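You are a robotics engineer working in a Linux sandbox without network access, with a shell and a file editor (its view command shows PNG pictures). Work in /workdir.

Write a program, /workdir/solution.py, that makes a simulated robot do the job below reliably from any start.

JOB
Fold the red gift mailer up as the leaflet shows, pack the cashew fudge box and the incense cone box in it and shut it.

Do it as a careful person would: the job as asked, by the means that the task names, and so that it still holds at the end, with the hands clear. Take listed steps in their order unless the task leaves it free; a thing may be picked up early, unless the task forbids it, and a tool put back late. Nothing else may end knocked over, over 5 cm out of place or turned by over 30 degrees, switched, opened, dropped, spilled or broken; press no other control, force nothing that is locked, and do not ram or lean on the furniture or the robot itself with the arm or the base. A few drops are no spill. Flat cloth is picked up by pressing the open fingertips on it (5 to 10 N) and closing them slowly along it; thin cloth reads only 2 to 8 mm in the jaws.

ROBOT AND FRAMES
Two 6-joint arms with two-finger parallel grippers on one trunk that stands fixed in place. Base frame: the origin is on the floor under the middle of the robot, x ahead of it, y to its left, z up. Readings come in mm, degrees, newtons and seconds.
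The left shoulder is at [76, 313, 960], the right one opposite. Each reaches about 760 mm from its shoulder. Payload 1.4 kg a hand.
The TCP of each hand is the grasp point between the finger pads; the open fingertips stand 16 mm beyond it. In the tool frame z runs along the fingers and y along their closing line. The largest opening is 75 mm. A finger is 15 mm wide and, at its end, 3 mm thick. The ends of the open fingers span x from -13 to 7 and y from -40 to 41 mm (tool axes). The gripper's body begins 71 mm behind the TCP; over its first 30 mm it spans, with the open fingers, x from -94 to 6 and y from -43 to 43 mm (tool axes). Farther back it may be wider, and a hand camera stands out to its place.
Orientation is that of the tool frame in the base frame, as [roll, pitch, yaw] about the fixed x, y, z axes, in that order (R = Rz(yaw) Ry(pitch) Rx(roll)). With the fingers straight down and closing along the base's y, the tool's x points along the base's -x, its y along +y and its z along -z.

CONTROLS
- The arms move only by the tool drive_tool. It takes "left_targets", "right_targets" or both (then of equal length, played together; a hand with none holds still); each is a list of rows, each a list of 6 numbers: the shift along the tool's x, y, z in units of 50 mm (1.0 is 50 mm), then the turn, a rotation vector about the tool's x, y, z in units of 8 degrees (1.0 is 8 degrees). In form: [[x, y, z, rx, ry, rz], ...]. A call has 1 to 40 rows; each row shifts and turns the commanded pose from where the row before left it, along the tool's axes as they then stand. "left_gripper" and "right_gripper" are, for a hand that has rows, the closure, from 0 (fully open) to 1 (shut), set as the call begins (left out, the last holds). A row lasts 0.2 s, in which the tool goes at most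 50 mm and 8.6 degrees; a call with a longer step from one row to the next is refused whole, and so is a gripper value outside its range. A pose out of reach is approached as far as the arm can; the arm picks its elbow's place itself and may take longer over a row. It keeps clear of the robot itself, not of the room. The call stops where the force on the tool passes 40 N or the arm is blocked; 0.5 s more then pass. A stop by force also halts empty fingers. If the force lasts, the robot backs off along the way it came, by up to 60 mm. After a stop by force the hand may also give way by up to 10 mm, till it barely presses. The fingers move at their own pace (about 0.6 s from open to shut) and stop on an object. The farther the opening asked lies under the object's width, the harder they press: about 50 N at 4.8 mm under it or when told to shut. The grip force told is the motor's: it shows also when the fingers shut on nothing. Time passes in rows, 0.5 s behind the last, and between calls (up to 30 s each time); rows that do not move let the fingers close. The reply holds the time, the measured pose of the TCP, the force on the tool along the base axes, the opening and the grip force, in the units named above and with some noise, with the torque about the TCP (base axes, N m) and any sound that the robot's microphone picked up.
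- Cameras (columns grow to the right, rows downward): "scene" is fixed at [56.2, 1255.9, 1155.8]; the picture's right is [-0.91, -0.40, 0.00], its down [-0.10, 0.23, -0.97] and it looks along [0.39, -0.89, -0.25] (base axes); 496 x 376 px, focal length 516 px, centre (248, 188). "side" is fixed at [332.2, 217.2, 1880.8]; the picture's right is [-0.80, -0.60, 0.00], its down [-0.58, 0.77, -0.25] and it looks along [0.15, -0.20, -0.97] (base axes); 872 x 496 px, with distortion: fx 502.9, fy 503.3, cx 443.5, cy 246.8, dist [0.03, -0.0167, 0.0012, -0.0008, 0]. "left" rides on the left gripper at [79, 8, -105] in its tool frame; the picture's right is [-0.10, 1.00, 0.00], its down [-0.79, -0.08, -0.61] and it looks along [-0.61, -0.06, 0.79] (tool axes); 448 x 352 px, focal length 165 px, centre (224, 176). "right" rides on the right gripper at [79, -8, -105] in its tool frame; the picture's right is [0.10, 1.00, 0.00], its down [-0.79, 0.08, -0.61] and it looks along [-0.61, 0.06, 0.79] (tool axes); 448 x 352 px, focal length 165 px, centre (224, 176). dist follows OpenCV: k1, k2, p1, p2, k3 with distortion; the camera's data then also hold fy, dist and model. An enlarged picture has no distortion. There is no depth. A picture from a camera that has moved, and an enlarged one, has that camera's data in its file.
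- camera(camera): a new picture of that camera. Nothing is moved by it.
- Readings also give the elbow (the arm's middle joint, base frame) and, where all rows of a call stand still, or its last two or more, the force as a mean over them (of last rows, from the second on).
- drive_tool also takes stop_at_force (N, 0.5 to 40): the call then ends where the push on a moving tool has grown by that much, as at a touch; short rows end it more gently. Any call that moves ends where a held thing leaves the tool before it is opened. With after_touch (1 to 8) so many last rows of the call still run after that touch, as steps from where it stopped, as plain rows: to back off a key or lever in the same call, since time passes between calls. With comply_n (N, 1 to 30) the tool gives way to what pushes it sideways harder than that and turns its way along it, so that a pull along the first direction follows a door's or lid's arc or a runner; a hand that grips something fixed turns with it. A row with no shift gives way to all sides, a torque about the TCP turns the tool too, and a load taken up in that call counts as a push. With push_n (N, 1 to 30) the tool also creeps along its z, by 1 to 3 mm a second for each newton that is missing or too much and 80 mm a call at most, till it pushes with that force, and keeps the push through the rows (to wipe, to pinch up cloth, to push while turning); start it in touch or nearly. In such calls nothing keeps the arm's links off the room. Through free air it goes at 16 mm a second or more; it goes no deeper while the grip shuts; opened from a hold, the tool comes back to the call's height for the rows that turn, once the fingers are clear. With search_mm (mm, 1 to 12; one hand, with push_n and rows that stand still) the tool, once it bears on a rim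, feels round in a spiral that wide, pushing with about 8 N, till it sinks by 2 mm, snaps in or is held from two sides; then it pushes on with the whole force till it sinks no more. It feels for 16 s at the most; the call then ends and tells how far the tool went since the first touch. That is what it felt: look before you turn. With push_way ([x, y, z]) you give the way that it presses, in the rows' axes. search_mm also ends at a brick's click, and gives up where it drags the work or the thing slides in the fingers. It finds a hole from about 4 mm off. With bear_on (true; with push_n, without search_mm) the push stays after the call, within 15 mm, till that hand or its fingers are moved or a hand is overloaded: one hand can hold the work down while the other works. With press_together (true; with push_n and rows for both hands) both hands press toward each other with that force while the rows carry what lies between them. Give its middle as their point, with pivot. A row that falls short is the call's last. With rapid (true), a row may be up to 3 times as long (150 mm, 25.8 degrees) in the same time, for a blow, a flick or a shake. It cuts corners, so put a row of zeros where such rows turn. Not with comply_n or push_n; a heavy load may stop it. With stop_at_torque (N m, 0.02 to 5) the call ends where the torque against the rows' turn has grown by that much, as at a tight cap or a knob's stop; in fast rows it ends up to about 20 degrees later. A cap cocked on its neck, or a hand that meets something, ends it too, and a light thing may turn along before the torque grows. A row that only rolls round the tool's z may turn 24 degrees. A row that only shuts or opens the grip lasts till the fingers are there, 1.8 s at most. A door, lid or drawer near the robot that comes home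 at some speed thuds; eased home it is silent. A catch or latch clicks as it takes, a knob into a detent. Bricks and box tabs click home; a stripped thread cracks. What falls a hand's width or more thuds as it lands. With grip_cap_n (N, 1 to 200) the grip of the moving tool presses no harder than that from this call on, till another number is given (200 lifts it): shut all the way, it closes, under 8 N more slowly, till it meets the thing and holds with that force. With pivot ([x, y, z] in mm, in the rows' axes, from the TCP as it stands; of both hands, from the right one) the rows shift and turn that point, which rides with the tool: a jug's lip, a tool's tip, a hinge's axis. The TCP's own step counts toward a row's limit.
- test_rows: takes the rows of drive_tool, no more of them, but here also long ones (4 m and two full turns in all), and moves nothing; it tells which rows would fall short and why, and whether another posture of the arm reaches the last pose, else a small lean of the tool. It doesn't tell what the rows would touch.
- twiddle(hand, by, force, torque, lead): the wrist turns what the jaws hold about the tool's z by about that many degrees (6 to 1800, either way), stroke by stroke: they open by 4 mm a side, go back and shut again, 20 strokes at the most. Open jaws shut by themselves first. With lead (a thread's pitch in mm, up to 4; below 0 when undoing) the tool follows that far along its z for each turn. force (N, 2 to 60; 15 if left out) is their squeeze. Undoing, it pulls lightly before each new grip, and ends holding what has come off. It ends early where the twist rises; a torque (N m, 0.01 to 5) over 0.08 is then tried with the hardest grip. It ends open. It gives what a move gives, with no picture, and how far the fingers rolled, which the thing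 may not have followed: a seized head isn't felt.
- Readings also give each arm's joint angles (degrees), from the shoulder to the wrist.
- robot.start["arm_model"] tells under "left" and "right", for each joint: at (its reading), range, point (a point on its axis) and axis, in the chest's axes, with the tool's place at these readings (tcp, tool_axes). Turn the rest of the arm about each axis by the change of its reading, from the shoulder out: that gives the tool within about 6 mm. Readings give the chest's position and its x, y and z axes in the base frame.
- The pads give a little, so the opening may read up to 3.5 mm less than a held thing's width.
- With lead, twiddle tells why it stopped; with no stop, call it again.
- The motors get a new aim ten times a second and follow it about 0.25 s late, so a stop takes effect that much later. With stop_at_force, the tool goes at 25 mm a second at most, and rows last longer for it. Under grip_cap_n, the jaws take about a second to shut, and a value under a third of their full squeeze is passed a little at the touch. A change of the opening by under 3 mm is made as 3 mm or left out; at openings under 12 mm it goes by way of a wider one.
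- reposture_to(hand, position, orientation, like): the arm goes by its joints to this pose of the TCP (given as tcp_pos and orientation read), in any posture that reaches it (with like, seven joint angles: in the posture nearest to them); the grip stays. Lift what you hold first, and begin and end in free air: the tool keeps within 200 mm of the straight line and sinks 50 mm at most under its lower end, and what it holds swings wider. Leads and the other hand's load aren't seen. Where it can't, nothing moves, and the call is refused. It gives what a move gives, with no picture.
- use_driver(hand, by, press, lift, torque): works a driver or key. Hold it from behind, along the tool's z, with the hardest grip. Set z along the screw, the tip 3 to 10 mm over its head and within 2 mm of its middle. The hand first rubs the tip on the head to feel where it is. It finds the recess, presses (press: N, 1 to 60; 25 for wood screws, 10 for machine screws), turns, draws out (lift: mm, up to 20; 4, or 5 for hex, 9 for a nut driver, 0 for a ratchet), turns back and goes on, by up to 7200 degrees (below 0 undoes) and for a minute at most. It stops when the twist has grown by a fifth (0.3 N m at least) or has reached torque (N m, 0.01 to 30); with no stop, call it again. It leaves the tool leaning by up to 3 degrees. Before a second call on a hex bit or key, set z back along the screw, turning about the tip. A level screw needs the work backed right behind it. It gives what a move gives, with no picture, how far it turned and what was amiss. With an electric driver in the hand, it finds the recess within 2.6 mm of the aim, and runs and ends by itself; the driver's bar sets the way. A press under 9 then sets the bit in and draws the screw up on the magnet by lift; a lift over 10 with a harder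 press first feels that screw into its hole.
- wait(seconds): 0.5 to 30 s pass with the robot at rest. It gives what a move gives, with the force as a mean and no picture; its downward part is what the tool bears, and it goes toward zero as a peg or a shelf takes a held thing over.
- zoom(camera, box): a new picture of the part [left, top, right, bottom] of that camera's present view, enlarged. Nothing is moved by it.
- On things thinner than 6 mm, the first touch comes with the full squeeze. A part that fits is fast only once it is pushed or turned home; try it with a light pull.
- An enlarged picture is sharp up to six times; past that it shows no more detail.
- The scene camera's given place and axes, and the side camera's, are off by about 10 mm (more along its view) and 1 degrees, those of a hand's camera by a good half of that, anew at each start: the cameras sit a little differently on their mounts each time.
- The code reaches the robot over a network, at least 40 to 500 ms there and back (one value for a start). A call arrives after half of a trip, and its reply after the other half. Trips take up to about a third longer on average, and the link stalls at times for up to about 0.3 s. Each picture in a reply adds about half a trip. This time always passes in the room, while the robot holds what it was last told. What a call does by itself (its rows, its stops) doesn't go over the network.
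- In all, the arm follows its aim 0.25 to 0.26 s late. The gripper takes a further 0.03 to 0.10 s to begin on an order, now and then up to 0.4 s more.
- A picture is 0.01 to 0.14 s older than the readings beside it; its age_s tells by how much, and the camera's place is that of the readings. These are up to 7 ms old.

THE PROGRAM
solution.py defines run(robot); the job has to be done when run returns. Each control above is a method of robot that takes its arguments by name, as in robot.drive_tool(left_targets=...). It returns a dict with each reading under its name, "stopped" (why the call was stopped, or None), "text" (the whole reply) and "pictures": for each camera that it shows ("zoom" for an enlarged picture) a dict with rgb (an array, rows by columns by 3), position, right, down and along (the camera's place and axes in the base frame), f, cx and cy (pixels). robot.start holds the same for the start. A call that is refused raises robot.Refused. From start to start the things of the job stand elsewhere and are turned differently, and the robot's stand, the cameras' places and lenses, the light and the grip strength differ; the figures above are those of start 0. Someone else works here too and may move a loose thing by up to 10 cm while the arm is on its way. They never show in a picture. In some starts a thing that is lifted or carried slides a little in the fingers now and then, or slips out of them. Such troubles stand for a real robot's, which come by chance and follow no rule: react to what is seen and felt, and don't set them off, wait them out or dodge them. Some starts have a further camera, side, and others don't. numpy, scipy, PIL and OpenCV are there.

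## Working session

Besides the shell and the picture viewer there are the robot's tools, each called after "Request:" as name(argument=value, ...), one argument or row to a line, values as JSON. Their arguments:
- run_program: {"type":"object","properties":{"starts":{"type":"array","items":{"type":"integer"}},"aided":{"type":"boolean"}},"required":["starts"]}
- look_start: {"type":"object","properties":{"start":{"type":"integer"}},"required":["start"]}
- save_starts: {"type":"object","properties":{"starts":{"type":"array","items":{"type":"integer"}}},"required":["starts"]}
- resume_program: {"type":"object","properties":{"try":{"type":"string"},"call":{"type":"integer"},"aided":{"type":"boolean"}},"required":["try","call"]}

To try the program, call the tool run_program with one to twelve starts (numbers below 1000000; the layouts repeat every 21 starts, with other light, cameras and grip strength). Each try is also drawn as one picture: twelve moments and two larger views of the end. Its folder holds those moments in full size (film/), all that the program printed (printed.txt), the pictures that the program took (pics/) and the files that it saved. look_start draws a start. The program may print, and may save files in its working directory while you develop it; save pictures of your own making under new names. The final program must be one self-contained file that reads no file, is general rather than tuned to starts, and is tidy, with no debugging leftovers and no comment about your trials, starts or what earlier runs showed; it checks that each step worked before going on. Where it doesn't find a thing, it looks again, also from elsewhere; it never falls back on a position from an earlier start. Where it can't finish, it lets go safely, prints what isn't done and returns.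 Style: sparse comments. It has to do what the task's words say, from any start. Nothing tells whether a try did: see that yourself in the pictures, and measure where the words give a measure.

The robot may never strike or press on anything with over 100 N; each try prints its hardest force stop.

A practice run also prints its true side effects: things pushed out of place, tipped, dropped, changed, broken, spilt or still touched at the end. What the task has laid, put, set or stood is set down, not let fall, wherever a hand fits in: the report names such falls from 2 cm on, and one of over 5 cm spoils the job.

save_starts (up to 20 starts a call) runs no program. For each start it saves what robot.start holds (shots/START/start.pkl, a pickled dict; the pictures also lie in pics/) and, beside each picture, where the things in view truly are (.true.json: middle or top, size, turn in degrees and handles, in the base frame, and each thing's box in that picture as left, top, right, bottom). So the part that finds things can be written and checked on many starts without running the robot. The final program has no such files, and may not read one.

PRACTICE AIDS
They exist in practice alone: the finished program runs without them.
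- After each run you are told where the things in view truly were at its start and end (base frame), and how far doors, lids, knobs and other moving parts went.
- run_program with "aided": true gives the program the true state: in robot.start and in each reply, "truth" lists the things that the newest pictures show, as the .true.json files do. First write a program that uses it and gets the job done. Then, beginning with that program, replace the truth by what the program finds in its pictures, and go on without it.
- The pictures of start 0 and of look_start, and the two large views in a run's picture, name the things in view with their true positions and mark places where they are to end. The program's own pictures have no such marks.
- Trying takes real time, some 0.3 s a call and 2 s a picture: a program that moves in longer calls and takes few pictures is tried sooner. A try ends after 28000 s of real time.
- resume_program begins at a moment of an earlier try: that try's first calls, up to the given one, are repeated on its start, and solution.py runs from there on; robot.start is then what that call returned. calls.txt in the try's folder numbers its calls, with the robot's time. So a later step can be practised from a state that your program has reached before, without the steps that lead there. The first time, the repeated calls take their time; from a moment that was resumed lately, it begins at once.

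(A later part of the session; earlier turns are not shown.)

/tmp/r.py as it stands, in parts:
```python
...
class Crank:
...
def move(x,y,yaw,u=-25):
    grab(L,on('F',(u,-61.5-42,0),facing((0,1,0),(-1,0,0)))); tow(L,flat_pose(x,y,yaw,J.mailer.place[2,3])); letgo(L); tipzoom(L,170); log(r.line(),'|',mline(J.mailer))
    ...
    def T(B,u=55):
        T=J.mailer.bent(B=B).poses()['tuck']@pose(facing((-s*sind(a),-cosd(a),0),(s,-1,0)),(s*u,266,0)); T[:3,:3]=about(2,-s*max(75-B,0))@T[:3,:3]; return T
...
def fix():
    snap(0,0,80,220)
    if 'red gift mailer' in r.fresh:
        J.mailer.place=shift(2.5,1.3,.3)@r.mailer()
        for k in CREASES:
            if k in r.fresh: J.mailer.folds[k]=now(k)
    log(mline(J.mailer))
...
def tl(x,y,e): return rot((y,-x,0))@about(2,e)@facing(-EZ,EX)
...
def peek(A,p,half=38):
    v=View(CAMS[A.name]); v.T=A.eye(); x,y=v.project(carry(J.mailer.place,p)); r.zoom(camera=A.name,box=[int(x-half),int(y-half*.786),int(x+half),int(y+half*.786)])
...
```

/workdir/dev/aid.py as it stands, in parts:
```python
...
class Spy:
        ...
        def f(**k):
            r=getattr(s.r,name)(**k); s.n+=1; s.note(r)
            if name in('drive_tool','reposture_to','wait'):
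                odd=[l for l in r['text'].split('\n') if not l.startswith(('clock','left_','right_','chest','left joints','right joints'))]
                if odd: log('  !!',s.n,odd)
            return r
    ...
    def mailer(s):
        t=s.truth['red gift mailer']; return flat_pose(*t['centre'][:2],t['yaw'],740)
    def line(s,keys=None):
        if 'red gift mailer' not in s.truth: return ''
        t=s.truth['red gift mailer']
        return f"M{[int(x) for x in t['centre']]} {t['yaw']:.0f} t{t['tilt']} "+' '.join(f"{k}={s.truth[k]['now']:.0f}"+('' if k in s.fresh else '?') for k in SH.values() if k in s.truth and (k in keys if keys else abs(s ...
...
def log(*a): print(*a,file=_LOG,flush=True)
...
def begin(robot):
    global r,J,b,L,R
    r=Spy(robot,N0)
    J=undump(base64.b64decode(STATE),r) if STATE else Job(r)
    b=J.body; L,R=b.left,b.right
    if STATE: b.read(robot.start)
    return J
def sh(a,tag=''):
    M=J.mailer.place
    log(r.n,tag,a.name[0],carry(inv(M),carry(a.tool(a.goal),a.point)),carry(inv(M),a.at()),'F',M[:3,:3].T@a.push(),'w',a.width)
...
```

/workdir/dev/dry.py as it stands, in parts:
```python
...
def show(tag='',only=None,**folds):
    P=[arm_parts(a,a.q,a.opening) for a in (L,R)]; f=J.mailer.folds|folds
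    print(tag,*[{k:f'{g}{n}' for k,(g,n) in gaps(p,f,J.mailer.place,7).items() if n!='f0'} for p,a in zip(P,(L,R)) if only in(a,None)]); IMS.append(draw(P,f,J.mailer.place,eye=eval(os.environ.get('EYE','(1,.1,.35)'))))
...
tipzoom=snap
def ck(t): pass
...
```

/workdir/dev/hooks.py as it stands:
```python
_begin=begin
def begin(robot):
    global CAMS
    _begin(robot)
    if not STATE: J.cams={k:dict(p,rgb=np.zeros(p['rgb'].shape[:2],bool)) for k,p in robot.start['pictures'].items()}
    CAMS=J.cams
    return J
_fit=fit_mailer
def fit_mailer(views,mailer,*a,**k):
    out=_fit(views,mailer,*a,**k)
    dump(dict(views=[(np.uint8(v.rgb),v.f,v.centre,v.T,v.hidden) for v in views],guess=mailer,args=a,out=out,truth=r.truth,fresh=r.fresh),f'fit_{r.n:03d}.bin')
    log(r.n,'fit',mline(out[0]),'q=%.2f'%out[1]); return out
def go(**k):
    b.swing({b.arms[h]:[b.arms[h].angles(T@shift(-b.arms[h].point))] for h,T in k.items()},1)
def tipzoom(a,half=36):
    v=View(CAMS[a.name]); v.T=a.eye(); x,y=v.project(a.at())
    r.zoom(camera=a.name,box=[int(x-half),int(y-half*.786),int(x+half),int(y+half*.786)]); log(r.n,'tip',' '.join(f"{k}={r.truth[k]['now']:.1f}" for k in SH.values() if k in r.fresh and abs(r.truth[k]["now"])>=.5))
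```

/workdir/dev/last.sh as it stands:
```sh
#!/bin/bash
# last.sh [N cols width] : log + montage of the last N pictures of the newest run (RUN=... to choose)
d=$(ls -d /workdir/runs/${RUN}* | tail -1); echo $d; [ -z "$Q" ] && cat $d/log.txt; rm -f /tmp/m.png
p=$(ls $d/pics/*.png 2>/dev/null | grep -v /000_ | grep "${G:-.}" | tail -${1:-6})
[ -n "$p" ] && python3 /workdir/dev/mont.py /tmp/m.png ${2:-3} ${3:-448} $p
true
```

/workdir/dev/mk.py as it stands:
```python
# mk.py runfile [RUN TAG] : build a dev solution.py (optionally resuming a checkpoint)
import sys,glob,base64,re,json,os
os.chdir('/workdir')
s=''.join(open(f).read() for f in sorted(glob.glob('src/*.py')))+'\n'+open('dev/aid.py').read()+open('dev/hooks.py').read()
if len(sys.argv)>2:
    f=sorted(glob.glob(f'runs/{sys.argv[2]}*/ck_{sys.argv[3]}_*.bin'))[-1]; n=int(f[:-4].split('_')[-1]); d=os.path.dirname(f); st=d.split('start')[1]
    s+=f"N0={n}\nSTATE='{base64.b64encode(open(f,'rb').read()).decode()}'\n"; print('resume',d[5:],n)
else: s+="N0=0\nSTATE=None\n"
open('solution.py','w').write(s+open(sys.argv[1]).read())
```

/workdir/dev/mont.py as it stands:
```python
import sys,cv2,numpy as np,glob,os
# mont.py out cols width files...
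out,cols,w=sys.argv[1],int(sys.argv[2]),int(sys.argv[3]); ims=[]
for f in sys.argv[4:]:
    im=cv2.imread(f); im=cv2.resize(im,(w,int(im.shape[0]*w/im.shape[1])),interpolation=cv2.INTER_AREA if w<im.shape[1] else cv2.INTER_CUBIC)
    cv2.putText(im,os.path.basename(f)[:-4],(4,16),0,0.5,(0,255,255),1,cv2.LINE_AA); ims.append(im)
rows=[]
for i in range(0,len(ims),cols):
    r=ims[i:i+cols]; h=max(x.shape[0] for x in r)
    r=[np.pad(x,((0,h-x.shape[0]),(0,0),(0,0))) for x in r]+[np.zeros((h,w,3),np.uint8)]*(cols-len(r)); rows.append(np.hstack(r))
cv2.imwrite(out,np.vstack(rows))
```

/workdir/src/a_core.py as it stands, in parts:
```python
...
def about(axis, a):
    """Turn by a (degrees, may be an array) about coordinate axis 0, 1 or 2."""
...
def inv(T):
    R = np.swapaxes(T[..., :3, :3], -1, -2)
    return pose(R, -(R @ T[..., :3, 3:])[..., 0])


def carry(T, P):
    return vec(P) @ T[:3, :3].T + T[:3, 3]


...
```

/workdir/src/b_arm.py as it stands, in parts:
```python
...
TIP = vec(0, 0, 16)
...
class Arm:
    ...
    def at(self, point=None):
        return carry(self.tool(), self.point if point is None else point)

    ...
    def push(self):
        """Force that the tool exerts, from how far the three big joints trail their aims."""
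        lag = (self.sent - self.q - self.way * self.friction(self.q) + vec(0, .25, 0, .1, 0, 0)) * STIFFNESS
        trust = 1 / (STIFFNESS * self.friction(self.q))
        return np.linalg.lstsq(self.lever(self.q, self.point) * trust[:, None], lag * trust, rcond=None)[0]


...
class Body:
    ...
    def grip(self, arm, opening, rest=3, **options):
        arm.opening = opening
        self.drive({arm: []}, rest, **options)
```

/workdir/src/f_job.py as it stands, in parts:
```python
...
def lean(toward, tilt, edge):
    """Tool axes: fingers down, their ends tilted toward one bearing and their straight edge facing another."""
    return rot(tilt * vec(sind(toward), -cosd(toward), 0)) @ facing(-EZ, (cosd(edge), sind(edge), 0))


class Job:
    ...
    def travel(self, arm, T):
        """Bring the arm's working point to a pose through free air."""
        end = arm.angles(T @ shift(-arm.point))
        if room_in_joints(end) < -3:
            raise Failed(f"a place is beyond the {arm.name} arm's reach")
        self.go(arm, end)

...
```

Request:
resume_program(
  try="063_start28",
  call=288,
  aided=true,
)

```text
start 28: the program crashed; ended at 586 s after 8 calls; force stops 0; side effects: none; picture: runs/064_start28/film.png
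truly, at the start (base frame, mm): red gift mailer middle [498.0, 224.0, 741.0], turned -60.0 degrees; cashew fudge box middle [391.0, -28.0, 753.0], turned 169.0 degrees; red gift mailer inside top [502.0, 226.0, 743.0], turned -60.0 degrees; incense cone box middle [376.0, -120.0, 752.0], turned 174.0 degrees; red gift mailer left front ear middle [355.0, 288.0, 741.0], turned to -0.0 degrees (shut 90.0, open 0.0); red gift mailer front wall middle [418.0, 177.0, 741.0], turned to 0.0 degrees (shut 90.0, open 0.0); red gift mailer left outer wall middle [431.0, 341.0, 741.0], turned to 0.0 degrees (shut 90.0, open 0.0); red gift mailer left wall top middle [413.0, 371.0, 741.0], turned to 0.0 degrees (shut 90.0, open 0.0); red gift mailer left inner wall middle [396.0, 400.0, 741.0], turned to 0.0 degrees (shut 90.0, open 0.0); red gift mailer left back ear middle [514.0, 380.0, 741.0], turned to 0.0 degrees (shut 90.0, open 0.0); red gift mailer right front ear middle [483.0, 67.0, 741.0], turned to -0.0 degrees (shut 90.0, open 0.0); red gift mailer back wall middle [579.0, 270.0, 741.0], turned to -0.0 degrees (shut 90.0, open 0.0); red gift mailer right outer wall middle [566.0, 107.0, 741.0], turned to 0.0 degrees (shut 90.0, open 0.0); red gift mailer right wall top middle [583.0, 77.0, 741.0], turned to 0.0 degrees (shut 90.0, open 0.0); gold gift tray middle [384.0, -72.0, 746.0], turned 171.0 degrees; red gift mailer left lid wing middle [601.0, 416.0, 741.0], turned to 0.0 degrees (shut 90.0, open 0.0)
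truly, at the end (base frame, mm): red gift mailer middle [403.0, 204.0, 741.0], turned -92.0 degrees; cashew fudge box middle [391.0, -28.0, 753.0], turned 169.0 degrees; red gift mailer inside top [407.0, 204.0, 743.0], turned -92.0 degrees; incense cone box middle [376.0, -120.0, 752.0], turned 174.0 degrees; red gift mailer left wall top middle [406.0, 304.0, 806.0], turned to 69.8 degrees (shut 90.0, open 0.0); red gift mailer left lid wing middle [476.0, 317.0, 865.0], turned to 1.4 degrees (shut 90.0, open 0.0); red gift mailer left outer wall middle [406.0, 307.0, 773.0], turned to 89.7 degrees (shut 90.0, open 0.0); red gift mailer left inner wall middle [406.0, 299.0, 776.0], turned to 106.8 degrees (shut 90.0, open 0.0); red gift mailer left front ear middle [372.0, 305.0, 772.0], turned to 89.6 degrees (shut 90.0, open 0.0); red gift mailer left back ear middle [442.0, 303.0, 773.0], turned to 89.5 degrees (shut 90.0, open 0.0); red gift mailer lid middle [473.0, 202.0, 864.0], turned to -0.3 degrees (shut 90.0, open 0.0); red gift mailer front wall middle [342.0, 206.0, 773.0], turned to 89.8 degrees (shut 90.0, open 0.0); red gift mailer back wall middle [467.0, 202.0, 773.0], turned to 86.5 degrees (shut 90.0, open 0.0); red gift mailer right inner wall middle [398.0, 24.0, 807.0], turned to 1.2 degrees (shut 90.0, open 0.0); red gift mailer tuck flap middle [478.0, 201.0, 952.0], turned to 1.3 degrees (shut 90.0, open 0.0); red gift mailer right wall top middle [398.0, 49.0, 784.0], turned to 1.2 degrees (shut 90.0, open 0.0)
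truly, parts that move: red gift mailer left front ear turns from 90 (shut) to 0 (open) degrees: -0 at the start, -0 to 89.6 on the way, 89.6 at the end; red gift mailer front wall turns from 90 (shut) to 0 (open) degrees: 0 at the start, 0 to 89.8 on the way, 89.8 at the end; red gift mailer left outer wall turns from 90 (shut) to 0 (open) degrees: 0 at the start, 0 to 89.7 on the way, 89.7 at the end; red gift mailer left wall top turns from 90 (shut) to 0 (open) degrees: 0 at the start, 0 to 70.7 on the way, 69.8 at the end; red gift mailer left inner wall turns from 90 (shut) to 0 (open) degrees: 0 at the start, 0 to 107.3 on the way, 106.8 at the end; red gift mailer left back ear turns from 90 (shut) to 0 (open) degrees: 0 at the start, 0 to 89.6 on the way, 89.5 at the end; red gift mailer right front ear turns from 90 (shut) to 0 (open) degrees: -0 at the start, -0 to 85.7 on the way, 85.7 at the end; red gift mailer back wall turns from 90 (shut) to 0 (open) degrees: -0 at the start, -0 to 86.5 on the way, 86.5 at the end
Traceback (most recent call last):
  File "solution.py", line 1350, in run
    J.travel(L,J.at((-150,-10,105),tl(-30,0,0))); show('peek'); peek(L,(-96,-32,4)); peek(L,(-96,32,4)); peek(L,(-96,0,30),110)
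                                                                                                         ~~~~^^^^^^^^^^^^^^^^^^
  File "solution.py", line 1347, in peek
    v=View(CAMS[A.name]); v.T=A.eye(); x,y=v.project(carry(J.mailer.place,p)); r.zoom(camera=A.name,box=[int(x-half),int(y-half*.786),int(x+half),int(y+half*.786)])
                                                                               ~~~~~~^^^^^^^^^^^^^^^^^^^^^^^^^^^^^^^^^^^^^^^^^^^^^^^^^^^^^^^^^^^^^^^^^^^^^^^^^^^^^^^
  File "solution.py", line 963, in f
    r=getattr(s.r,name)(**k); s.n+=1; s.note(r)
Refused: -31 is not a number from 0 to 352
```

```bash
cd /workdir && G=zoom dev/last.sh 4 2 520 | sed 's/ear//g' | grep -v "^\[" | cut -c1-1300
```

```text
/workdir/runs/064_start28
== ck free 292 13s
```

View /tmp/m.png

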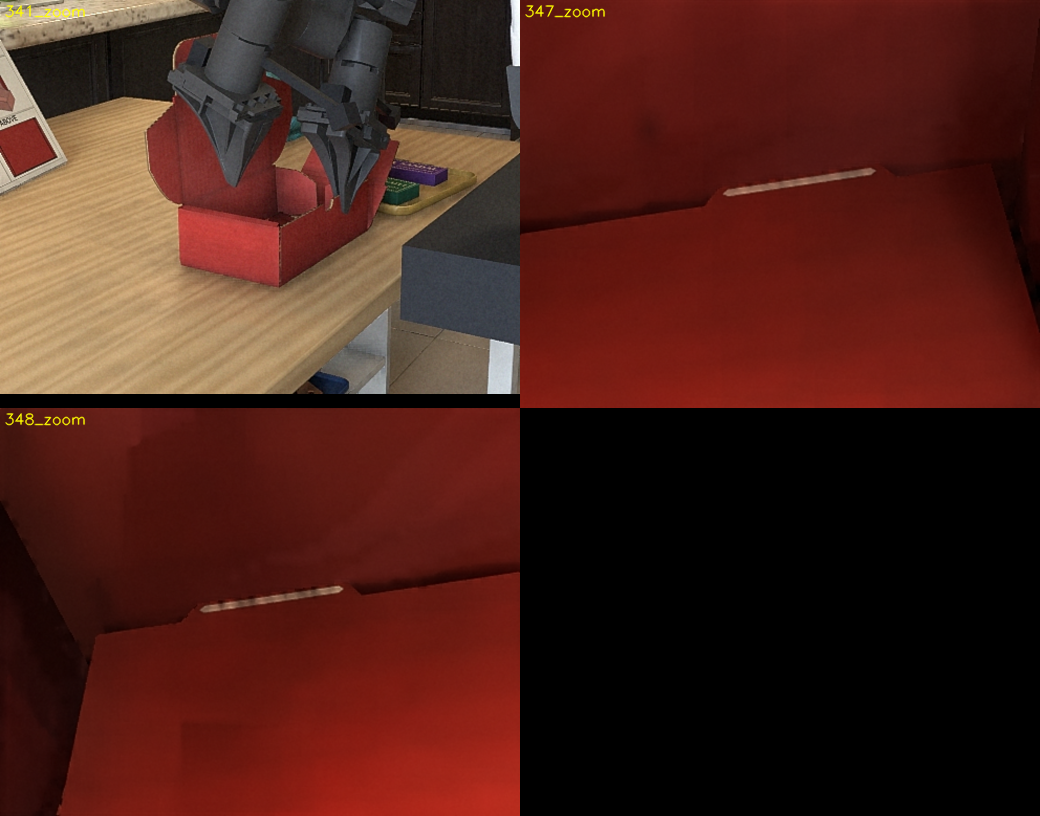

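```bash
cd /workdir; cat dev/y1.py > /tmp/r.py; cat >> /tmp/r.py <<'EOF'
def run(robot):
    begin(robot); A=L; s=-1; n='L'; v=-2; keys=['F','B']+[k+n for k in('outer','top','inner','earF','earB')]
    W=lambda d,z,t=0,f=(0,0):J.at((s*(103.2-d),v,z),about(1,s*t)@lean(90,26,-90),(-s*f[0],0,f[1]))
    def rep(tag,z=1):
        if z: r.zoom(camera=A.name,box=[174,130,274,209])
        p=carry(inv(J.mailer.place),A.at()); F=J.mailer.place[:3,:3].T@A.push(); log(r.n,tag,'%.0f,%.0f,%.0f'%(103.2-s*p[0],p[1],p[2]),(F*(-s,1,1)).round(),A.width,b.reply['left_gripper_force'],r.line(keys) if z else '')
    A.opening=32; b.move(A,W(3.5,95),W(3.5,28),step=8,rest=1); rep('down')
    b.grip(A,0,8,grip_cap_n=8); rep('shut')
    for N in (8,16,24):
        b.move(A,W(3.5,20,0,(0,-N)),step=3,rest=1); rep(N)
        if A.at()[2]<760: break
    b.move(A,W(3.5,22)); b.grip(A,32); b.move(A,W(3.5,100)); rep('free'); b.grip(A,32,1,grip_cap_n=200); ck('L')
EOF
python3 dev/mk.py /tmp/r.py 064 free; python3 dev/dry.py | cut -c1-160 | tail -32
```

```text
resume 064_start28 292
dry ok
```

Request:
resume_program(
  try="064_start28",
  call=292,
  aided=true,
)

```text
start 28: the program ran to its end; ended at 599 s after 15 calls; force stops 0; side effects: none; picture: runs/065_start28/film.png
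truly, at the start (base frame, mm): red gift mailer middle [498.0, 224.0, 741.0], turned -60.0 degrees; cashew fudge box middle [391.0, -28.0, 753.0], turned 169.0 degrees; red gift mailer inside top [502.0, 226.0, 743.0], turned -60.0 degrees; incense cone box middle [376.0, -120.0, 752.0], turned 174.0 degrees; red gift mailer left front ear middle [355.0, 288.0, 741.0], turned to -0.0 degrees (shut 90.0, open 0.0); red gift mailer front wall middle [418.0, 177.0, 741.0], turned to 0.0 degrees (shut 90.0, open 0.0); red gift mailer left outer wall middle [431.0, 341.0, 741.0], turned to 0.0 degrees (shut 90.0, open 0.0); red gift mailer left wall top middle [413.0, 371.0, 741.0], turned to 0.0 degrees (shut 90.0, open 0.0); red gift mailer left inner wall middle [396.0, 400.0, 741.0], turned to 0.0 degrees (shut 90.0, open 0.0); red gift mailer left back ear middle [514.0, 380.0, 741.0], turned to 0.0 degrees (shut 90.0, open 0.0); red gift mailer right front ear middle [483.0, 67.0, 741.0], turned to -0.0 degrees (shut 90.0, open 0.0); red gift mailer back wall middle [579.0, 270.0, 741.0], turned to -0.0 degrees (shut 90.0, open 0.0); red gift mailer right outer wall middle [566.0, 107.0, 741.0], turned to 0.0 degrees (shut 90.0, open 0.0); red gift mailer right wall top middle [583.0, 77.0, 741.0], turned to 0.0 degrees (shut 90.0, open 0.0); gold gift tray middle [384.0, -72.0, 746.0], turned 171.0 degrees; red gift mailer left lid wing middle [601.0, 416.0, 741.0], turned to 0.0 degrees (shut 90.0, open 0.0)
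truly, at the end (base frame, mm): red gift mailer middle [402.0, 198.0, 741.0], turned -93.0 degrees; cashew fudge box middle [391.0, -28.0, 753.0], turned 169.0 degrees; red gift mailer inside top [406.0, 198.0, 743.0], turned -93.0 degrees; incense cone box middle [376.0, -120.0, 752.0], turned 174.0 degrees; red gift mailer left wall top middle [406.0, 298.0, 806.0], turned to 69.5 degrees (shut 90.0, open 0.0); red gift mailer left inner wall middle [406.0, 295.0, 776.0], turned to 109.1 degrees (shut 90.0, open 0.0); red gift mailer left outer wall middle [406.0, 302.0, 773.0], turned to 89.9 degrees (shut 90.0, open 0.0); red gift mailer left lid wing middle [476.0, 311.0, 865.0], turned to 1.4 degrees (shut 90.0, open 0.0); red gift mailer left front ear middle [372.0, 300.0, 772.0], turned to 89.6 degrees (shut 90.0, open 0.0); red gift mailer left back ear middle [442.0, 297.0, 773.0], turned to 89.6 degrees (shut 90.0, open 0.0); red gift mailer lid middle [471.0, 195.0, 864.0], turned to -0.3 degrees (shut 90.0, open 0.0); red gift mailer front wall middle [340.0, 201.0, 773.0], turned to 89.8 degrees (shut 90.0, open 0.0); red gift mailer back wall middle [465.0, 196.0, 773.0], turned to 86.4 degrees (shut 90.0, open 0.0); red gift mailer tuck flap middle [477.0, 195.0, 952.0], turned to 1.3 degrees (shut 90.0, open 0.0); red gift mailer right inner wall middle [393.0, 18.0, 806.0], turned to 1.2 degrees (shut 90.0, open 0.0); red gift mailer right wall top middle [395.0, 44.0, 784.0], turned to 1.1 degrees (shut 90.0, open 0.0)
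truly, parts that move: red gift mailer left front ear turns from 90 (shut) to 0 (open) degrees: -0 at the start, -0 to 89.6 on the way, 89.6 at the end; red gift mailer front wall turns from 90 (shut) to 0 (open) degrees: 0 at the start, 0 to 89.8 on the way, 89.8 at the end; red gift mailer left outer wall turns from 90 (shut) to 0 (open) degrees: 0 at the start, 0 to 90 on the way, 89.9 at the end; red gift mailer left wall top turns from 90 (shut) to 0 (open) degrees: 0 at the start, 0 to 70.1 on the way, 69.5 at the end; red gift mailer left inner wall turns from 90 (shut) to 0 (open) degrees: 0 at the start, 0 to 110.9 on the way, 109.1 at the end; red gift mailer left back ear turns from 90 (shut) to 0 (open) degrees: 0 at the start, 0 to 89.6 on the way, 89.6 at the end; red gift mailer right front ear turns from 90 (shut) to 0 (open) degrees: -0 at the start, -0 to 85.7 on the way, 85.6 at the end; red gift mailer back wall turns from 90 (shut) to 0 (open) degrees: -0 at the start, -0 to 86.5 on the way, 86.4 at the end
```

```bash
cd /workdir && G=zoom dev/last.sh 5 5 300 | sed 's/ear//g' | grep -v "^\[" | cut -c1-300
```

```text
/workdir/runs/065_start28
294 down 6,-4,28 [ 0.  0. -1.] 31.8 0.0 M[403, 204, 741] -92 t0 F=90 B=86 FL=90 BL=90 outerL=90 topL=70 innerL=107
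296 shut 6,-3,28 [ 0.  0. -1.] 8.5 35.9 M[402, 198, 742] -93 t0 F=90 B=86 FL=90 BL=90 outerL=90 topL=69 innerL=111
298 8 6,-4,27 [  0.   4. -17.] 8.5 35.7 M[402, 198, 742] -93 t0 F=90 B=86 FL=90 BL=90 outerL=90 topL=69 innerL=111
300 16 6,-7,24 [  0.   3. -23.] 8.5 36.0 M[402, 198, 742] -93 t0 F=90 B=86 FL=90 BL=90 outerL=90 topL=69 innerL=111
302 24 7,-12,20 [  0.   2. -28.] 8.5 35.5 M[402, 198, 742] -93 t0 F=90 B=86 FL=90 BL=90 outerL=90 topL=70 innerL=110
306 free 6,-2,102 [ 0. -0. -1.] 31.4 0.1 M[402, 198, 741] -93 t0 F=90 B=86 FL=90 BL=90 outerL=90 topL=70 innerL=109
== ck L 307 32s
```

```bash
cd /workdir && python3 - <<'EOF'
import cv2,glob,numpy as np
f=sorted(glob.glob('runs/060_start28/pics/*zoom.png')); print([x[-12:-9] for x in f])
a=cv2.imread('runs/057_start28/pics/195_zoom.png'); b=cv2.imread('runs/057_start28/pics/187_zoom.png'); c=cv2.imread('runs/061_start28/pics/293_zoom.png'); d=cv2.imread(f[-3])
R=lambda i,x,y,w:cv2.resize(i[y:y+w,x:x+w],(380,380),interpolation=cv2.INTER_CUBIC)
cv2.imwrite('/tmp/m.png',np.hstack([R(a,130,80,190),R(b,20,40,120),R(c,80,30,110),R(d,48,0,352)]))
EOF
```

```text
['161', '167', '171', '179', '193', '195', '209', '211', '212', '223', '225', '230', '234', '241', '255', '257', '271', '273', '274', '284', '287', '289']
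```

View /tmp/m.png

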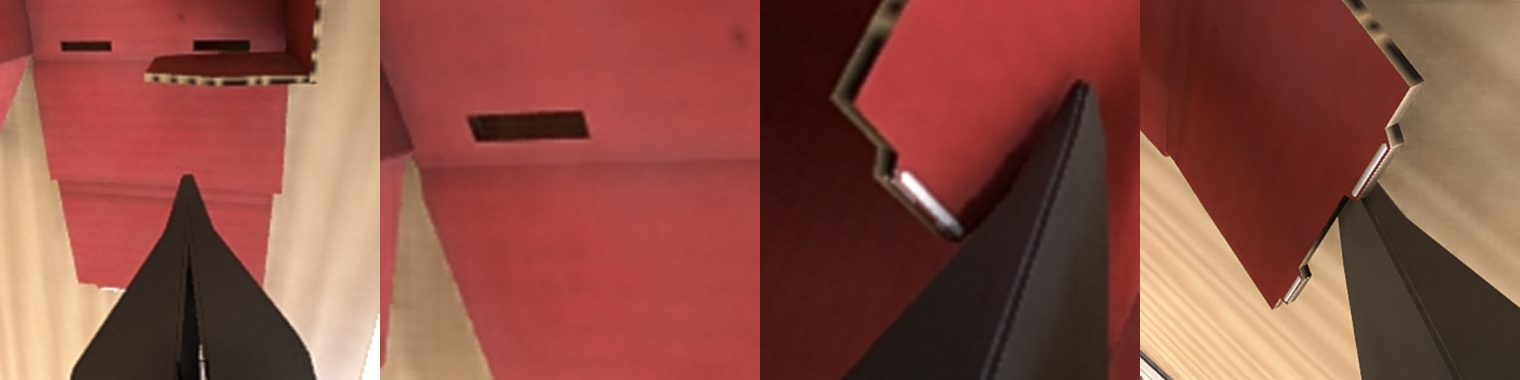

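```bash
cd /workdir && cat dev/y1.py > /tmp/r.py; cat >> /tmp/r.py <<'EOF'
def run(robot):
    begin(robot); fix(); L.opening=0
    J.travel(L,J.at((-10,-10,90),tl(-15,0,0))); b.move(L,J.at((-10,-10,14),tl(-15,0,0))); show('peek'); peek(L,(-96,-32,4)); peek(L,(-96,32,4))
EOF
python3 dev/mk.py /tmp/r.py 065 L; python3 dev/dry.py | cut -c1-160 | tail -32
```

```text
resume 065_start28 307
peek {'lid': '-16j5', 'tuck': '-17j5'} {}
dry ok
```

Request:
resume_program(
  try="065_start28",
  call=307,
  aided=true,
)

```text
start 28: the program crashed; ended at 607 s after 3 calls; force stops 0; side effects: gift box back is still touched; gift box flap is still touched; picture: runs/066_start28/film.png
truly, at the start (base frame, mm): red gift mailer middle [498.0, 224.0, 741.0], turned -60.0 degrees; cashew fudge box middle [391.0, -28.0, 753.0], turned 169.0 degrees; red gift mailer inside top [502.0, 226.0, 743.0], turned -60.0 degrees; incense cone box middle [376.0, -120.0, 752.0], turned 174.0 degrees; red gift mailer left front ear middle [355.0, 288.0, 741.0], turned to -0.0 degrees (shut 90.0, open 0.0); red gift mailer front wall middle [418.0, 177.0, 741.0], turned to 0.0 degrees (shut 90.0, open 0.0); red gift mailer left outer wall middle [431.0, 341.0, 741.0], turned to 0.0 degrees (shut 90.0, open 0.0); red gift mailer left wall top middle [413.0, 371.0, 741.0], turned to 0.0 degrees (shut 90.0, open 0.0); red gift mailer left inner wall middle [396.0, 400.0, 741.0], turned to 0.0 degrees (shut 90.0, open 0.0); red gift mailer left back ear middle [514.0, 380.0, 741.0], turned to 0.0 degrees (shut 90.0, open 0.0); red gift mailer right front ear middle [483.0, 67.0, 741.0], turned to -0.0 degrees (shut 90.0, open 0.0); red gift mailer back wall middle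 [579.0, 270.0, 741.0], turned to -0.0 degrees (shut 90.0, open 0.0); red gift mailer right outer wall middle [566.0, 107.0, 741.0], turned to 0.0 degrees (shut 90.0, open 0.0); red gift mailer right wall top middle [583.0, 77.0, 741.0], turned to 0.0 degrees (shut 90.0, open 0.0); gold gift tray middle [384.0, -72.0, 746.0], turned 171.0 degrees; red gift mailer left lid wing middle [601.0, 416.0, 741.0], turned to 0.0 degrees (shut 90.0, open 0.0)
truly, at the end (base frame, mm): red gift mailer middle [403.0, 198.0, 752.0], turned -93.0 degrees; cashew fudge box middle [391.0, -28.0, 753.0], turned 169.0 degrees; red gift mailer inside top [407.0, 198.0, 753.0], turned -93.0 degrees; incense cone box middle [376.0, -120.0, 752.0], turned 174.0 degrees; red gift mailer back wall middle [471.0, 195.0, 772.0], turned to 86.3 degrees (shut 90.0, open 0.0); red gift mailer lid middle [491.0, 194.0, 861.0], turned to 1.2 degrees (shut 90.0, open 0.0); red gift mailer right back ear middle [439.0, 96.0, 777.0], turned to 89.3 degrees (shut 90.0, open 0.0); red gift mailer left back ear middle [448.0, 296.0, 777.0], turned to 89.6 degrees (shut 90.0, open 0.0); red gift mailer left wall top middle [418.0, 298.0, 815.0], turned to 69.5 degrees (shut 90.0, open 0.0); red gift mailer right lid wing middle [485.0, 79.0, 862.0], turned to 1.1 degrees (shut 90.0, open 0.0); red gift mailer left inner wall middle [413.0, 294.0, 786.0], turned to 109.1 degrees (shut 90.0, open 0.0); red gift mailer front wall middle [347.0, 201.0, 793.0], turned to 89.8 degrees (shut 90.0, open 0.0); red gift mailer left outer wall middle [413.0, 301.0, 783.0], turned to 89.9 degrees (shut 90.0, open 0.0); red gift mailer left lid wing middle [496.0, 309.0, 862.0], turned to 1.4 degrees (shut 90.0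, open 0.0); red gift mailer tuck flap middle [509.0, 193.0, 947.0], turned to 1.5 degrees (shut 90.0, open 0.0); red gift mailer right front ear middle [370.0, 98.0, 788.0], turned to 85.6 degrees (shut 90.0, open 0.0)
truly, parts that move: red gift mailer left front ear turns from 90 (shut) to 0 (open) degrees: -0 at the start, -0 to 89.6 on the way, 89.6 at the end; red gift mailer front wall turns from 90 (shut) to 0 (open) degrees: 0 at the start, 0 to 89.8 on the way, 89.8 at the end; red gift mailer left outer wall turns from 90 (shut) to 0 (open) degrees: 0 at the start, 0 to 90 on the way, 89.9 at the end; red gift mailer left wall top turns from 90 (shut) to 0 (open) degrees: 0 at the start, 0 to 70.1 on the way, 69.5 at the end; red gift mailer left inner wall turns from 90 (shut) to 0 (open) degrees: 0 at the start, 0 to 110.9 on the way, 109.1 at the end; red gift mailer left back ear turns from 90 (shut) to 0 (open) degrees: 0 at the start, 0 to 89.6 on the way, 89.6 at the end; red gift mailer right front ear turns from 90 (shut) to 0 (open) degrees: -0 at the start, -0 to 85.7 on the way, 85.6 at the end; red gift mailer back wall turns from 90 (shut) to 0 (open) degrees: -0 at the start, -0 to 86.5 on the way, 86.3 at the end
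Traceback (most recent call last):
  File "solution.py", line 1350, in run
    J.travel(L,J.at((-10,-10,90),tl(-15,0,0))); b.move(L,J.at((-10,-10,14),tl(-15,0,0))); show('peek'); peek(L,(-96,-32,4)); peek(L,(-96,32,4))
                                                ~~~~~~^^^^^^^^^^^^^^^^^^^^^^^^^^^^^^^^^^
  File "solution.py", line 328, in move
    self.drive({arm: self.track(arm, way, step, turn)}, rest)
    ~~~~~~~~~~^^^^^^^^^^^^^^^^^^^^^^^^^^^^^^^^^^^^^^^^^^^^^^^
  File "solution.py", line 308, in drive
    raise Failed("an arm was stopped: " + str(self.reply["stopped"] or "out of reach"))
<run_path>.Failed: an arm was stopped: stopped in row 7 (left hand): the arm was blocked (forearm on something outside); the commanded pose is now the measured one
```

```bash
cd /workdir && G=zoom dev/last.sh 2 2 700 | sed 's/ear//g' | grep -v "^\[" | cut -c1-300
```

```text
/workdir/runs/066_start28
308 snap F=90 B=86 tuck=1 wingL=1 FL=90 BL=90 outerL=90 topL=70 topR=1 innerL=109 innerR=1
  !! 310 ['the left form leant on something, up to 13 N', 'stops so far: 1', 'stopped in row 7 (left hand): the arm was blocked (form on something outside); the commanded pose is now the measured one']
```

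View /tmp/m.png

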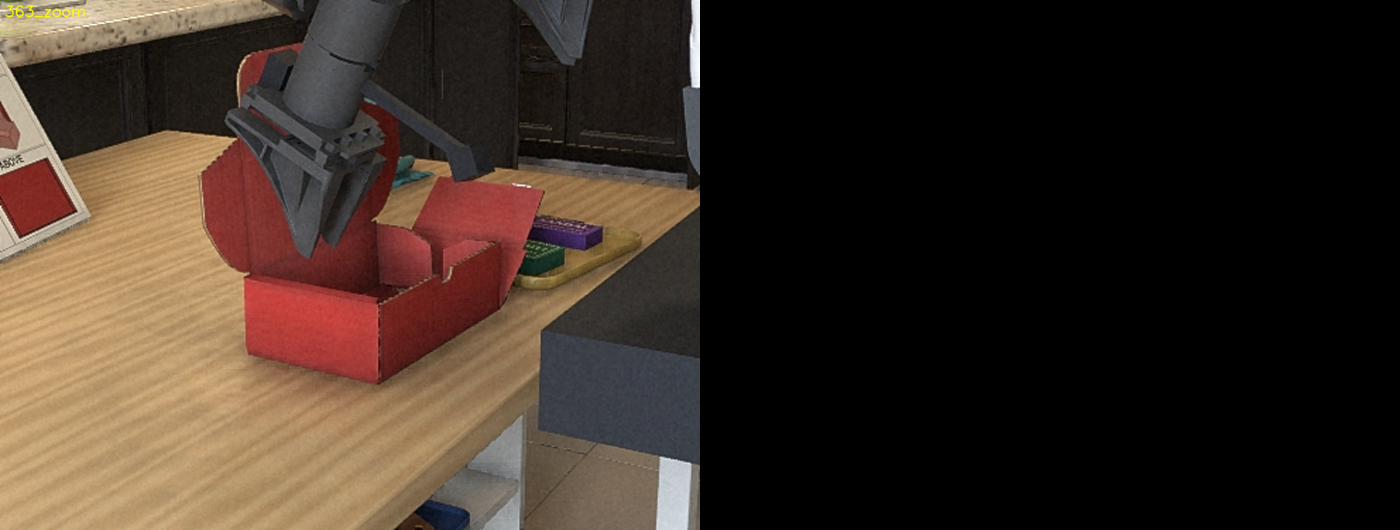

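```bash
cd /workdir && sed -i 's/tl(-15,0,0)/tl(-15,18,0)/g; s/(-10,-10,/(-10,10,/g' /tmp/r.py
python3 dev/mk.py /tmp/r.py 065 L; python3 dev/dry.py | cut -c1-160 | tail -32
```

```text
resume 065_start28 307
peek {'F': '7plate'} {}
dry ok
```

Request:
resume_program(
  try="065_start28",
  call=307,
  aided=true,
)

```text
start 28: the program ran to its end; ended at 607 s after 5 calls; force stops 0; side effects: none; picture: runs/067_start28/film.png
truly, at the start (base frame, mm): red gift mailer middle [498.0, 224.0, 741.0], turned -60.0 degrees; cashew fudge box middle [391.0, -28.0, 753.0], turned 169.0 degrees; red gift mailer inside top [502.0, 226.0, 743.0], turned -60.0 degrees; incense cone box middle [376.0, -120.0, 752.0], turned 174.0 degrees; red gift mailer left front ear middle [355.0, 288.0, 741.0], turned to -0.0 degrees (shut 90.0, open 0.0); red gift mailer front wall middle [418.0, 177.0, 741.0], turned to 0.0 degrees (shut 90.0, open 0.0); red gift mailer left outer wall middle [431.0, 341.0, 741.0], turned to 0.0 degrees (shut 90.0, open 0.0); red gift mailer left wall top middle [413.0, 371.0, 741.0], turned to 0.0 degrees (shut 90.0, open 0.0); red gift mailer left inner wall middle [396.0, 400.0, 741.0], turned to 0.0 degrees (shut 90.0, open 0.0); red gift mailer left back ear middle [514.0, 380.0, 741.0], turned to 0.0 degrees (shut 90.0, open 0.0); red gift mailer right front ear middle [483.0, 67.0, 741.0], turned to -0.0 degrees (shut 90.0, open 0.0); red gift mailer back wall middle [579.0, 270.0, 741.0], turned to -0.0 degrees (shut 90.0, open 0.0); red gift mailer right outer wall middle [566.0, 107.0, 741.0], turned to 0.0 degrees (shut 90.0, open 0.0); red gift mailer right wall top middle [583.0, 77.0, 741.0], turned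 to 0.0 degrees (shut 90.0, open 0.0); gold gift tray middle [384.0, -72.0, 746.0], turned 171.0 degrees; red gift mailer left lid wing middle [601.0, 416.0, 741.0], turned to 0.0 degrees (shut 90.0, open 0.0)
truly, at the end (base frame, mm): red gift mailer middle [402.0, 198.0, 741.0], turned -93.0 degrees; cashew fudge box middle [391.0, -28.0, 753.0], turned 169.0 degrees; red gift mailer inside top [406.0, 198.0, 743.0], turned -93.0 degrees; incense cone box middle [376.0, -120.0, 752.0], turned 174.0 degrees; red gift mailer back wall middle [465.0, 196.0, 773.0], turned to 86.4 degrees (shut 90.0, open 0.0); red gift mailer front wall middle [340.0, 201.0, 773.0], turned to 89.8 degrees (shut 90.0, open 0.0); red gift mailer left inner wall middle [406.0, 295.0, 776.0], turned to 109.1 degrees (shut 90.0, open 0.0); red gift mailer left outer wall middle [406.0, 302.0, 773.0], turned to 89.9 degrees (shut 90.0, open 0.0); red gift mailer left back ear middle [442.0, 297.0, 773.0], turned to 89.6 degrees (shut 90.0, open 0.0); red gift mailer left front ear middle [372.0, 300.0, 772.0], turned to 89.6 degrees (shut 90.0, open 0.0); red gift mailer left wall top middle [406.0, 298.0, 806.0], turned to 69.5 degrees (shut 90.0, open 0.0); red gift mailer right back ear middle [433.0, 97.0, 773.0], turned to 89.3 degrees (shut 90.0, open 0.0); red gift mailer right front ear middle [363.0, 98.0, 772.0], turned to 85.6 degrees (shut 90.0, open 0.0); red gift mailer lid middle [471.0, 195.0, 864.0], turned to -0.3 degrees (shut 90.0, open 0.0); red gift mailer right outer wall middle [396.0, 71.0, 762.0], turned to 39.2 degrees (shut 90.0, open 0.0); red gift mailer right wall top middle [395.0, 44.0, 784.0], turned to 1.1 degrees (shut 90.0, open 0.0)
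truly, parts that move: red gift mailer left front ear turns from 90 (shut) to 0 (open) degrees: -0 at the start, -0 to 89.6 on the way, 89.6 at the end; red gift mailer front wall turns from 90 (shut) to 0 (open) degrees: 0 at the start, 0 to 89.8 on the way, 89.8 at the end; red gift mailer left outer wall turns from 90 (shut) to 0 (open) degrees: 0 at the start, 0 to 89.9 on the way, 89.9 at the end; red gift mailer left wall top turns from 90 (shut) to 0 (open) degrees: 0 at the start, 0 to 69.5 on the way, 69.5 at the end; red gift mailer left inner wall turns from 90 (shut) to 0 (open) degrees: 0 at the start, 0 to 109.1 on the way, 109.1 at the end; red gift mailer left back ear turns from 90 (shut) to 0 (open) degrees: 0 at the start, 0 to 89.6 on the way, 89.6 at the end; red gift mailer right front ear turns from 90 (shut) to 0 (open) degrees: -0 at the start, -0 to 85.6 on the way, 85.6 at the end; red gift mailer back wall turns from 90 (shut) to 0 (open) degrees: -0 at the start, -0 to 86.4 on the way, 86.4 at the end
```

```bash
cd /workdir && G=zoom dev/last.sh 2 2 700 | sed 's/ear//g' | grep -v "^\[" | cut -c1-300
```

```text
/workdir/runs/067_start28
308 snap F=90 B=86 tuck=1 wingL=1 FL=90 BL=90 outerL=90 topL=70 topR=1 innerL=109 innerR=1
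```

View /tmp/m.png

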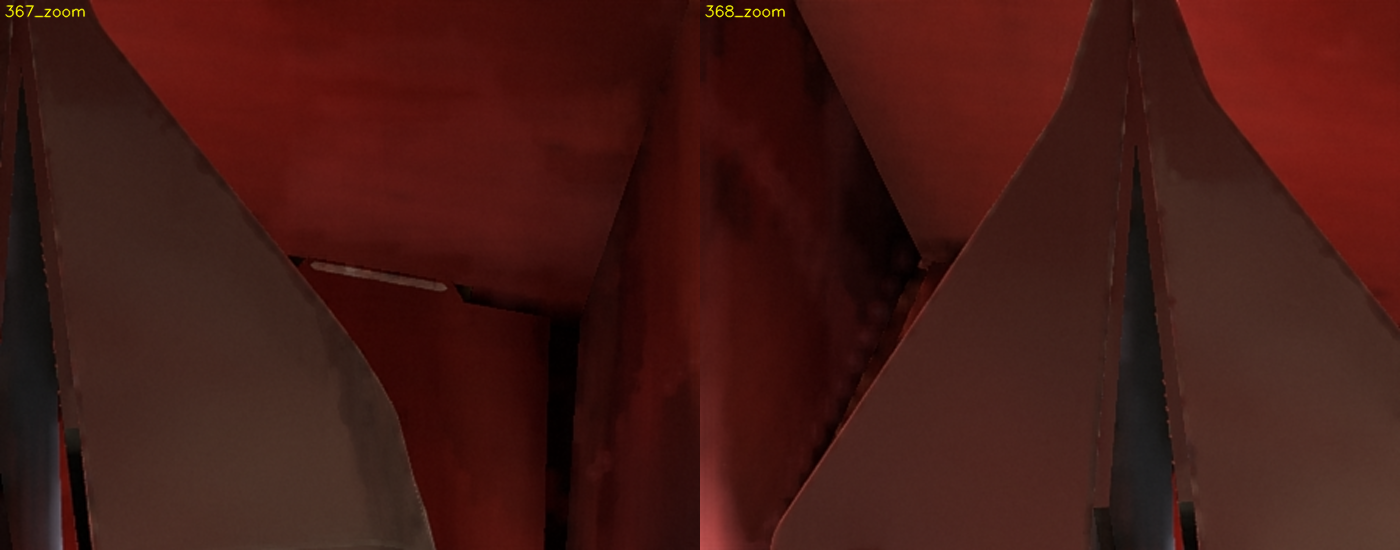

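```bash
cd /workdir && cat dev/y1.py > /tmp/r.py; cat >> /tmp/r.py <<'EOF'
def run(robot):
    begin(robot); fix(); A=L; A.opening=0; A.point=TIP; Q=tl(0,24,-90)
    W=lambda z,N=0:J.at((-99,0,z),Q,(0,0,-N))
    b.grip(A,0); b.move(A,W(90),W(73),step=6); sh(A)
    for N in (6,14,28): b.move(A,W(68,N),rest=1); sh(A); tipzoom(A,40)
    b.move(A,W(68),W(100)); tipzoom(A,60); ck('L')
EOF
python3 dev/mk.py /tmp/r.py 065 L; python3 dev/dry.py | cut -c1-160 | tail -32
```

```text
resume 065_start28 307
dry ok
```

Request:
resume_program(
  try="065_start28",
  call=307,
  aided=true,
)

```text
start 28: the program ran to its end; ended at 611 s after 11 calls; force stops 0; side effects: none; picture: runs/068_start28/film.png
truly, at the start (base frame, mm): red gift mailer middle [498.0, 224.0, 741.0], turned -60.0 degrees; cashew fudge box middle [391.0, -28.0, 753.0], turned 169.0 degrees; red gift mailer inside top [502.0, 226.0, 743.0], turned -60.0 degrees; incense cone box middle [376.0, -120.0, 752.0], turned 174.0 degrees; red gift mailer left front ear middle [355.0, 288.0, 741.0], turned to -0.0 degrees (shut 90.0, open 0.0); red gift mailer front wall middle [418.0, 177.0, 741.0], turned to 0.0 degrees (shut 90.0, open 0.0); red gift mailer left outer wall middle [431.0, 341.0, 741.0], turned to 0.0 degrees (shut 90.0, open 0.0); red gift mailer left wall top middle [413.0, 371.0, 741.0], turned to 0.0 degrees (shut 90.0, open 0.0); red gift mailer left inner wall middle [396.0, 400.0, 741.0], turned to 0.0 degrees (shut 90.0, open 0.0); red gift mailer left back ear middle [514.0, 380.0, 741.0], turned to 0.0 degrees (shut 90.0, open 0.0); red gift mailer right front ear middle [483.0, 67.0, 741.0], turned to -0.0 degrees (shut 90.0, open 0.0); red gift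 mailer back wall middle [579.0, 270.0, 741.0], turned to -0.0 degrees (shut 90.0, open 0.0); red gift mailer right outer wall middle [566.0, 107.0, 741.0], turned to 0.0 degrees (shut 90.0, open 0.0); red gift mailer right wall top middle [583.0, 77.0, 741.0], turned to 0.0 degrees (shut 90.0, open 0.0); gold gift tray middle [384.0, -72.0, 746.0], turned 171.0 degrees; red gift mailer left lid wing middle [601.0, 416.0, 741.0], turned to 0.0 degrees (shut 90.0, open 0.0)
truly, at the end (base frame, mm): red gift mailer middle [402.0, 199.0, 741.0], turned -93.0 degrees; cashew fudge box middle [391.0, -28.0, 753.0], turned 169.0 degrees; red gift mailer inside top [406.0, 199.0, 743.0], turned -93.0 degrees; incense cone box middle [376.0, -120.0, 752.0], turned 174.0 degrees; red gift mailer left wall top middle [406.0, 299.0, 806.0], turned to 69.4 degrees (shut 90.0, open 0.0); red gift mailer left inner wall middle [406.0, 295.0, 776.0], turned to 109.1 degrees (shut 90.0, open 0.0); red gift mailer left lid wing middle [476.0, 311.0, 865.0], turned to 1.4 degrees (shut 90.0, open 0.0); red gift mailer left outer wall middle [407.0, 302.0, 773.0], turned to 89.9 degrees (shut 90.0, open 0.0); red gift mailer left front ear middle [372.0, 300.0, 772.0], turned to 89.6 degrees (shut 90.0, open 0.0); red gift mailer left back ear middle [442.0, 297.0, 773.0], turned to 89.6 degrees (shut 90.0, open 0.0); red gift mailer lid middle [471.0, 196.0, 864.0], turned to -0.3 degrees (shut 90.0, open 0.0); red gift mailer front wall middle [340.0, 202.0, 773.0], turned to 89.8 degrees (shut 90.0, open 0.0); red gift mailer back wall middle [465.0, 196.0, 773.0], turned to 86.4 degrees (shut 90.0, open 0.0); red gift mailer tuck flap middle [477.0, 195.0, 952.0], turned to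 1.3 degrees (shut 90.0, open 0.0); red gift mailer right inner wall middle [393.0, 18.0, 806.0], turned to 1.2 degrees (shut 90.0, open 0.0); red gift mailer right wall top middle [395.0, 44.0, 784.0], turned to 1.1 degrees (shut 90.0, open 0.0)
truly, parts that move: red gift mailer left front ear turns from 90 (shut) to 0 (open) degrees: -0 at the start, -0 to 89.6 on the way, 89.6 at the end; red gift mailer front wall turns from 90 (shut) to 0 (open) degrees: 0 at the start, 0 to 89.8 on the way, 89.8 at the end; red gift mailer left outer wall turns from 90 (shut) to 0 (open) degrees: 0 at the start, 0 to 89.9 on the way, 89.9 at the end; red gift mailer left wall top turns from 90 (shut) to 0 (open) degrees: 0 at the start, 0 to 69.6 on the way, 69.4 at the end; red gift mailer left inner wall turns from 90 (shut) to 0 (open) degrees: 0 at the start, 0 to 109.2 on the way, 109.1 at the end; red gift mailer left back ear turns from 90 (shut) to 0 (open) degrees: 0 at the start, 0 to 89.6 on the way, 89.6 at the end; red gift mailer right front ear turns from 90 (shut) to 0 (open) degrees: -0 at the start, -0 to 85.6 on the way, 85.6 at the end; red gift mailer back wall turns from 90 (shut) to 0 (open) degrees: -0 at the start, -0 to 86.4 on the way, 86.4 at the end
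```

```bash
cd /workdir && G=zoom dev/last.sh 2 2 700 | sed 's/ear//g' | grep -v "^\[" | cut -c1-300
```

```text
/workdir/runs/068_start28
308 snap F=90 B=86 tuck=1 wingL=1 FL=90 BL=90 outerL=90 topL=70 topR=1 innerL=109 innerR=1
310  l [-99.  -0.  73.] [-96.3  -3.2  73.9] F [-0.1  0.6 -1.3] w 0.0
311  l [-99.  -0.  68.] [-96.1  -4.3  69.5] F [-0.1  1.4 -8.7] w 0.0
312 tip F=89.8 B=86.4 tuck=1.3 wingL=1.4 FL=89.6 FR=85.6 BL=89.6 outerL=89.9 topL=69.4 innerL=109.2 innerR=1.2
313  l [-99.  -0.  68.] [-96.   -5.3  68.2] F [ -0.    0.9 -15.7] w 0.0
314 tip F=89.8 B=86.4 tuck=1.3 wingL=1.4 FL=89.6 FR=85.6 BL=89.6 outerL=89.9 topL=69.5 innerL=109.1 innerR=1.2
315  l [-99.  -0.  68.] [-96.  -12.6  61.6] F [  0.2  -0.5 -26.6] w 0.0
316 tip F=89.8 B=86.4 tuck=1.3 wingL=1.4 FL=89.6 FR=85.6 BL=89.6 outerL=89.9 topL=69.6 innerL=109.0 innerR=1.2
318 tip F=89.8 B=86.4 tuck=1.3 wingL=1.4 FL=89.6 BL=89.6 outerL=89.9 topL=69.4 topR=1.1 innerL=109.1 innerR=1.2
== ck L 318 21s
```

```bash
cd /workdir && cat dev/y1.py > /tmp/r.py; cat >> /tmp/r.py <<'EOF'
def run(robot):
    begin(robot); import re,collections
    print(collections.Counter(re.sub(r'[-\d.]+','',l).split(':')[0] for l in b.heard.replace('clock','\nclock').split('\n')))
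    print([b.heard[m.start()-100:m.end()+50] for m in re.finditer('click|sound|heard|thud',b.heard)])
EOF
python3 dev/mk.py /tmp/r.py 068 L; python3 dev/dry.py; grep -il "click\|thud\|sound" runs/*/printed.txt runs/*/log.txt runs/*/calls.txt; python3 - <<'EOF'
import json,glob
d=json.load(open(sorted(glob.glob('/workdir/shots/0/pics/*side*.true.json'))[0]))
d=d if isinstance(d,list) else d.get('things',d)
for t in d:
    if any(k in t['name'] for k in('left inner','left wall top','tuck','inside')) or t['name']=='red gift mailer': print(t)
EOF
```

```text
resume 068_start28 318
Counter({'clock': 230, 'left_tcp_pos': 230, 'left_orientation': 230, 'left_wrist_force': 230, 'left_ft_torque': 230, 'left_gripper_width': 230, 'left_gripper_force': 230, 'left_joint angles': 230, 'left_elbow': 230, 'right_tcp_pos': 230, 'right_orientation': 230, 'right_wrist_force': 230, 'right_ft_torque': 230, 'right_gripper_width': 230, 'right_gripper_force': 230, 'right_joint angles': 230, 'right_elbow': 230, 'chest position': 230, 'chest axes': 230, "left joints allow a turn about the tool's z of": 140, "right joints allow a turn about the tool's z of": 90, 'left_mean force': 14, 'right_mean force': 14, '': 1})
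[]
dry ok
{'name': 'red gift mailer', 'centre': [498.0, 226.0, 741.0], 'size': [206.0, 123.0, 3.0], 'yaw': -86.0, 'tilt': 0, 'foot_top_z': [740.0, 743.0], 'box': [335, 287, 434, 396]}
{'name': 'red gift mailer inside', 'top': [502.0, 226.0, 743.0], 'size': [162.0, 96.0], 'yaw': -86.0}
{'name': 'red gift mailer left inner wall', 'centre': [485.0, 430.0, 741.0], 'handles': [[484.0, 453.0, 741.0]], 'moves': 'turns', 'axis': [1.0, 0.06, 0.0], 'pivot': [487.0, 399.0, 741.0], 'now': 0.0, 'shut_open': [90.0, 0.0], 'box': [300, 392, 360, 448]}
{'name': 'red gift mailer left wall top', 'centre': [487.0, 396.0, 741.0], 'moves': 'turns', 'axis': [1.0, 0.06, 0.0], 'pivot': [487.0, 392.0, 741.0], 'now': 0.0, 'shut_open': [90.0, 0.0], 'box': [317, 389, 362, 423]}
```

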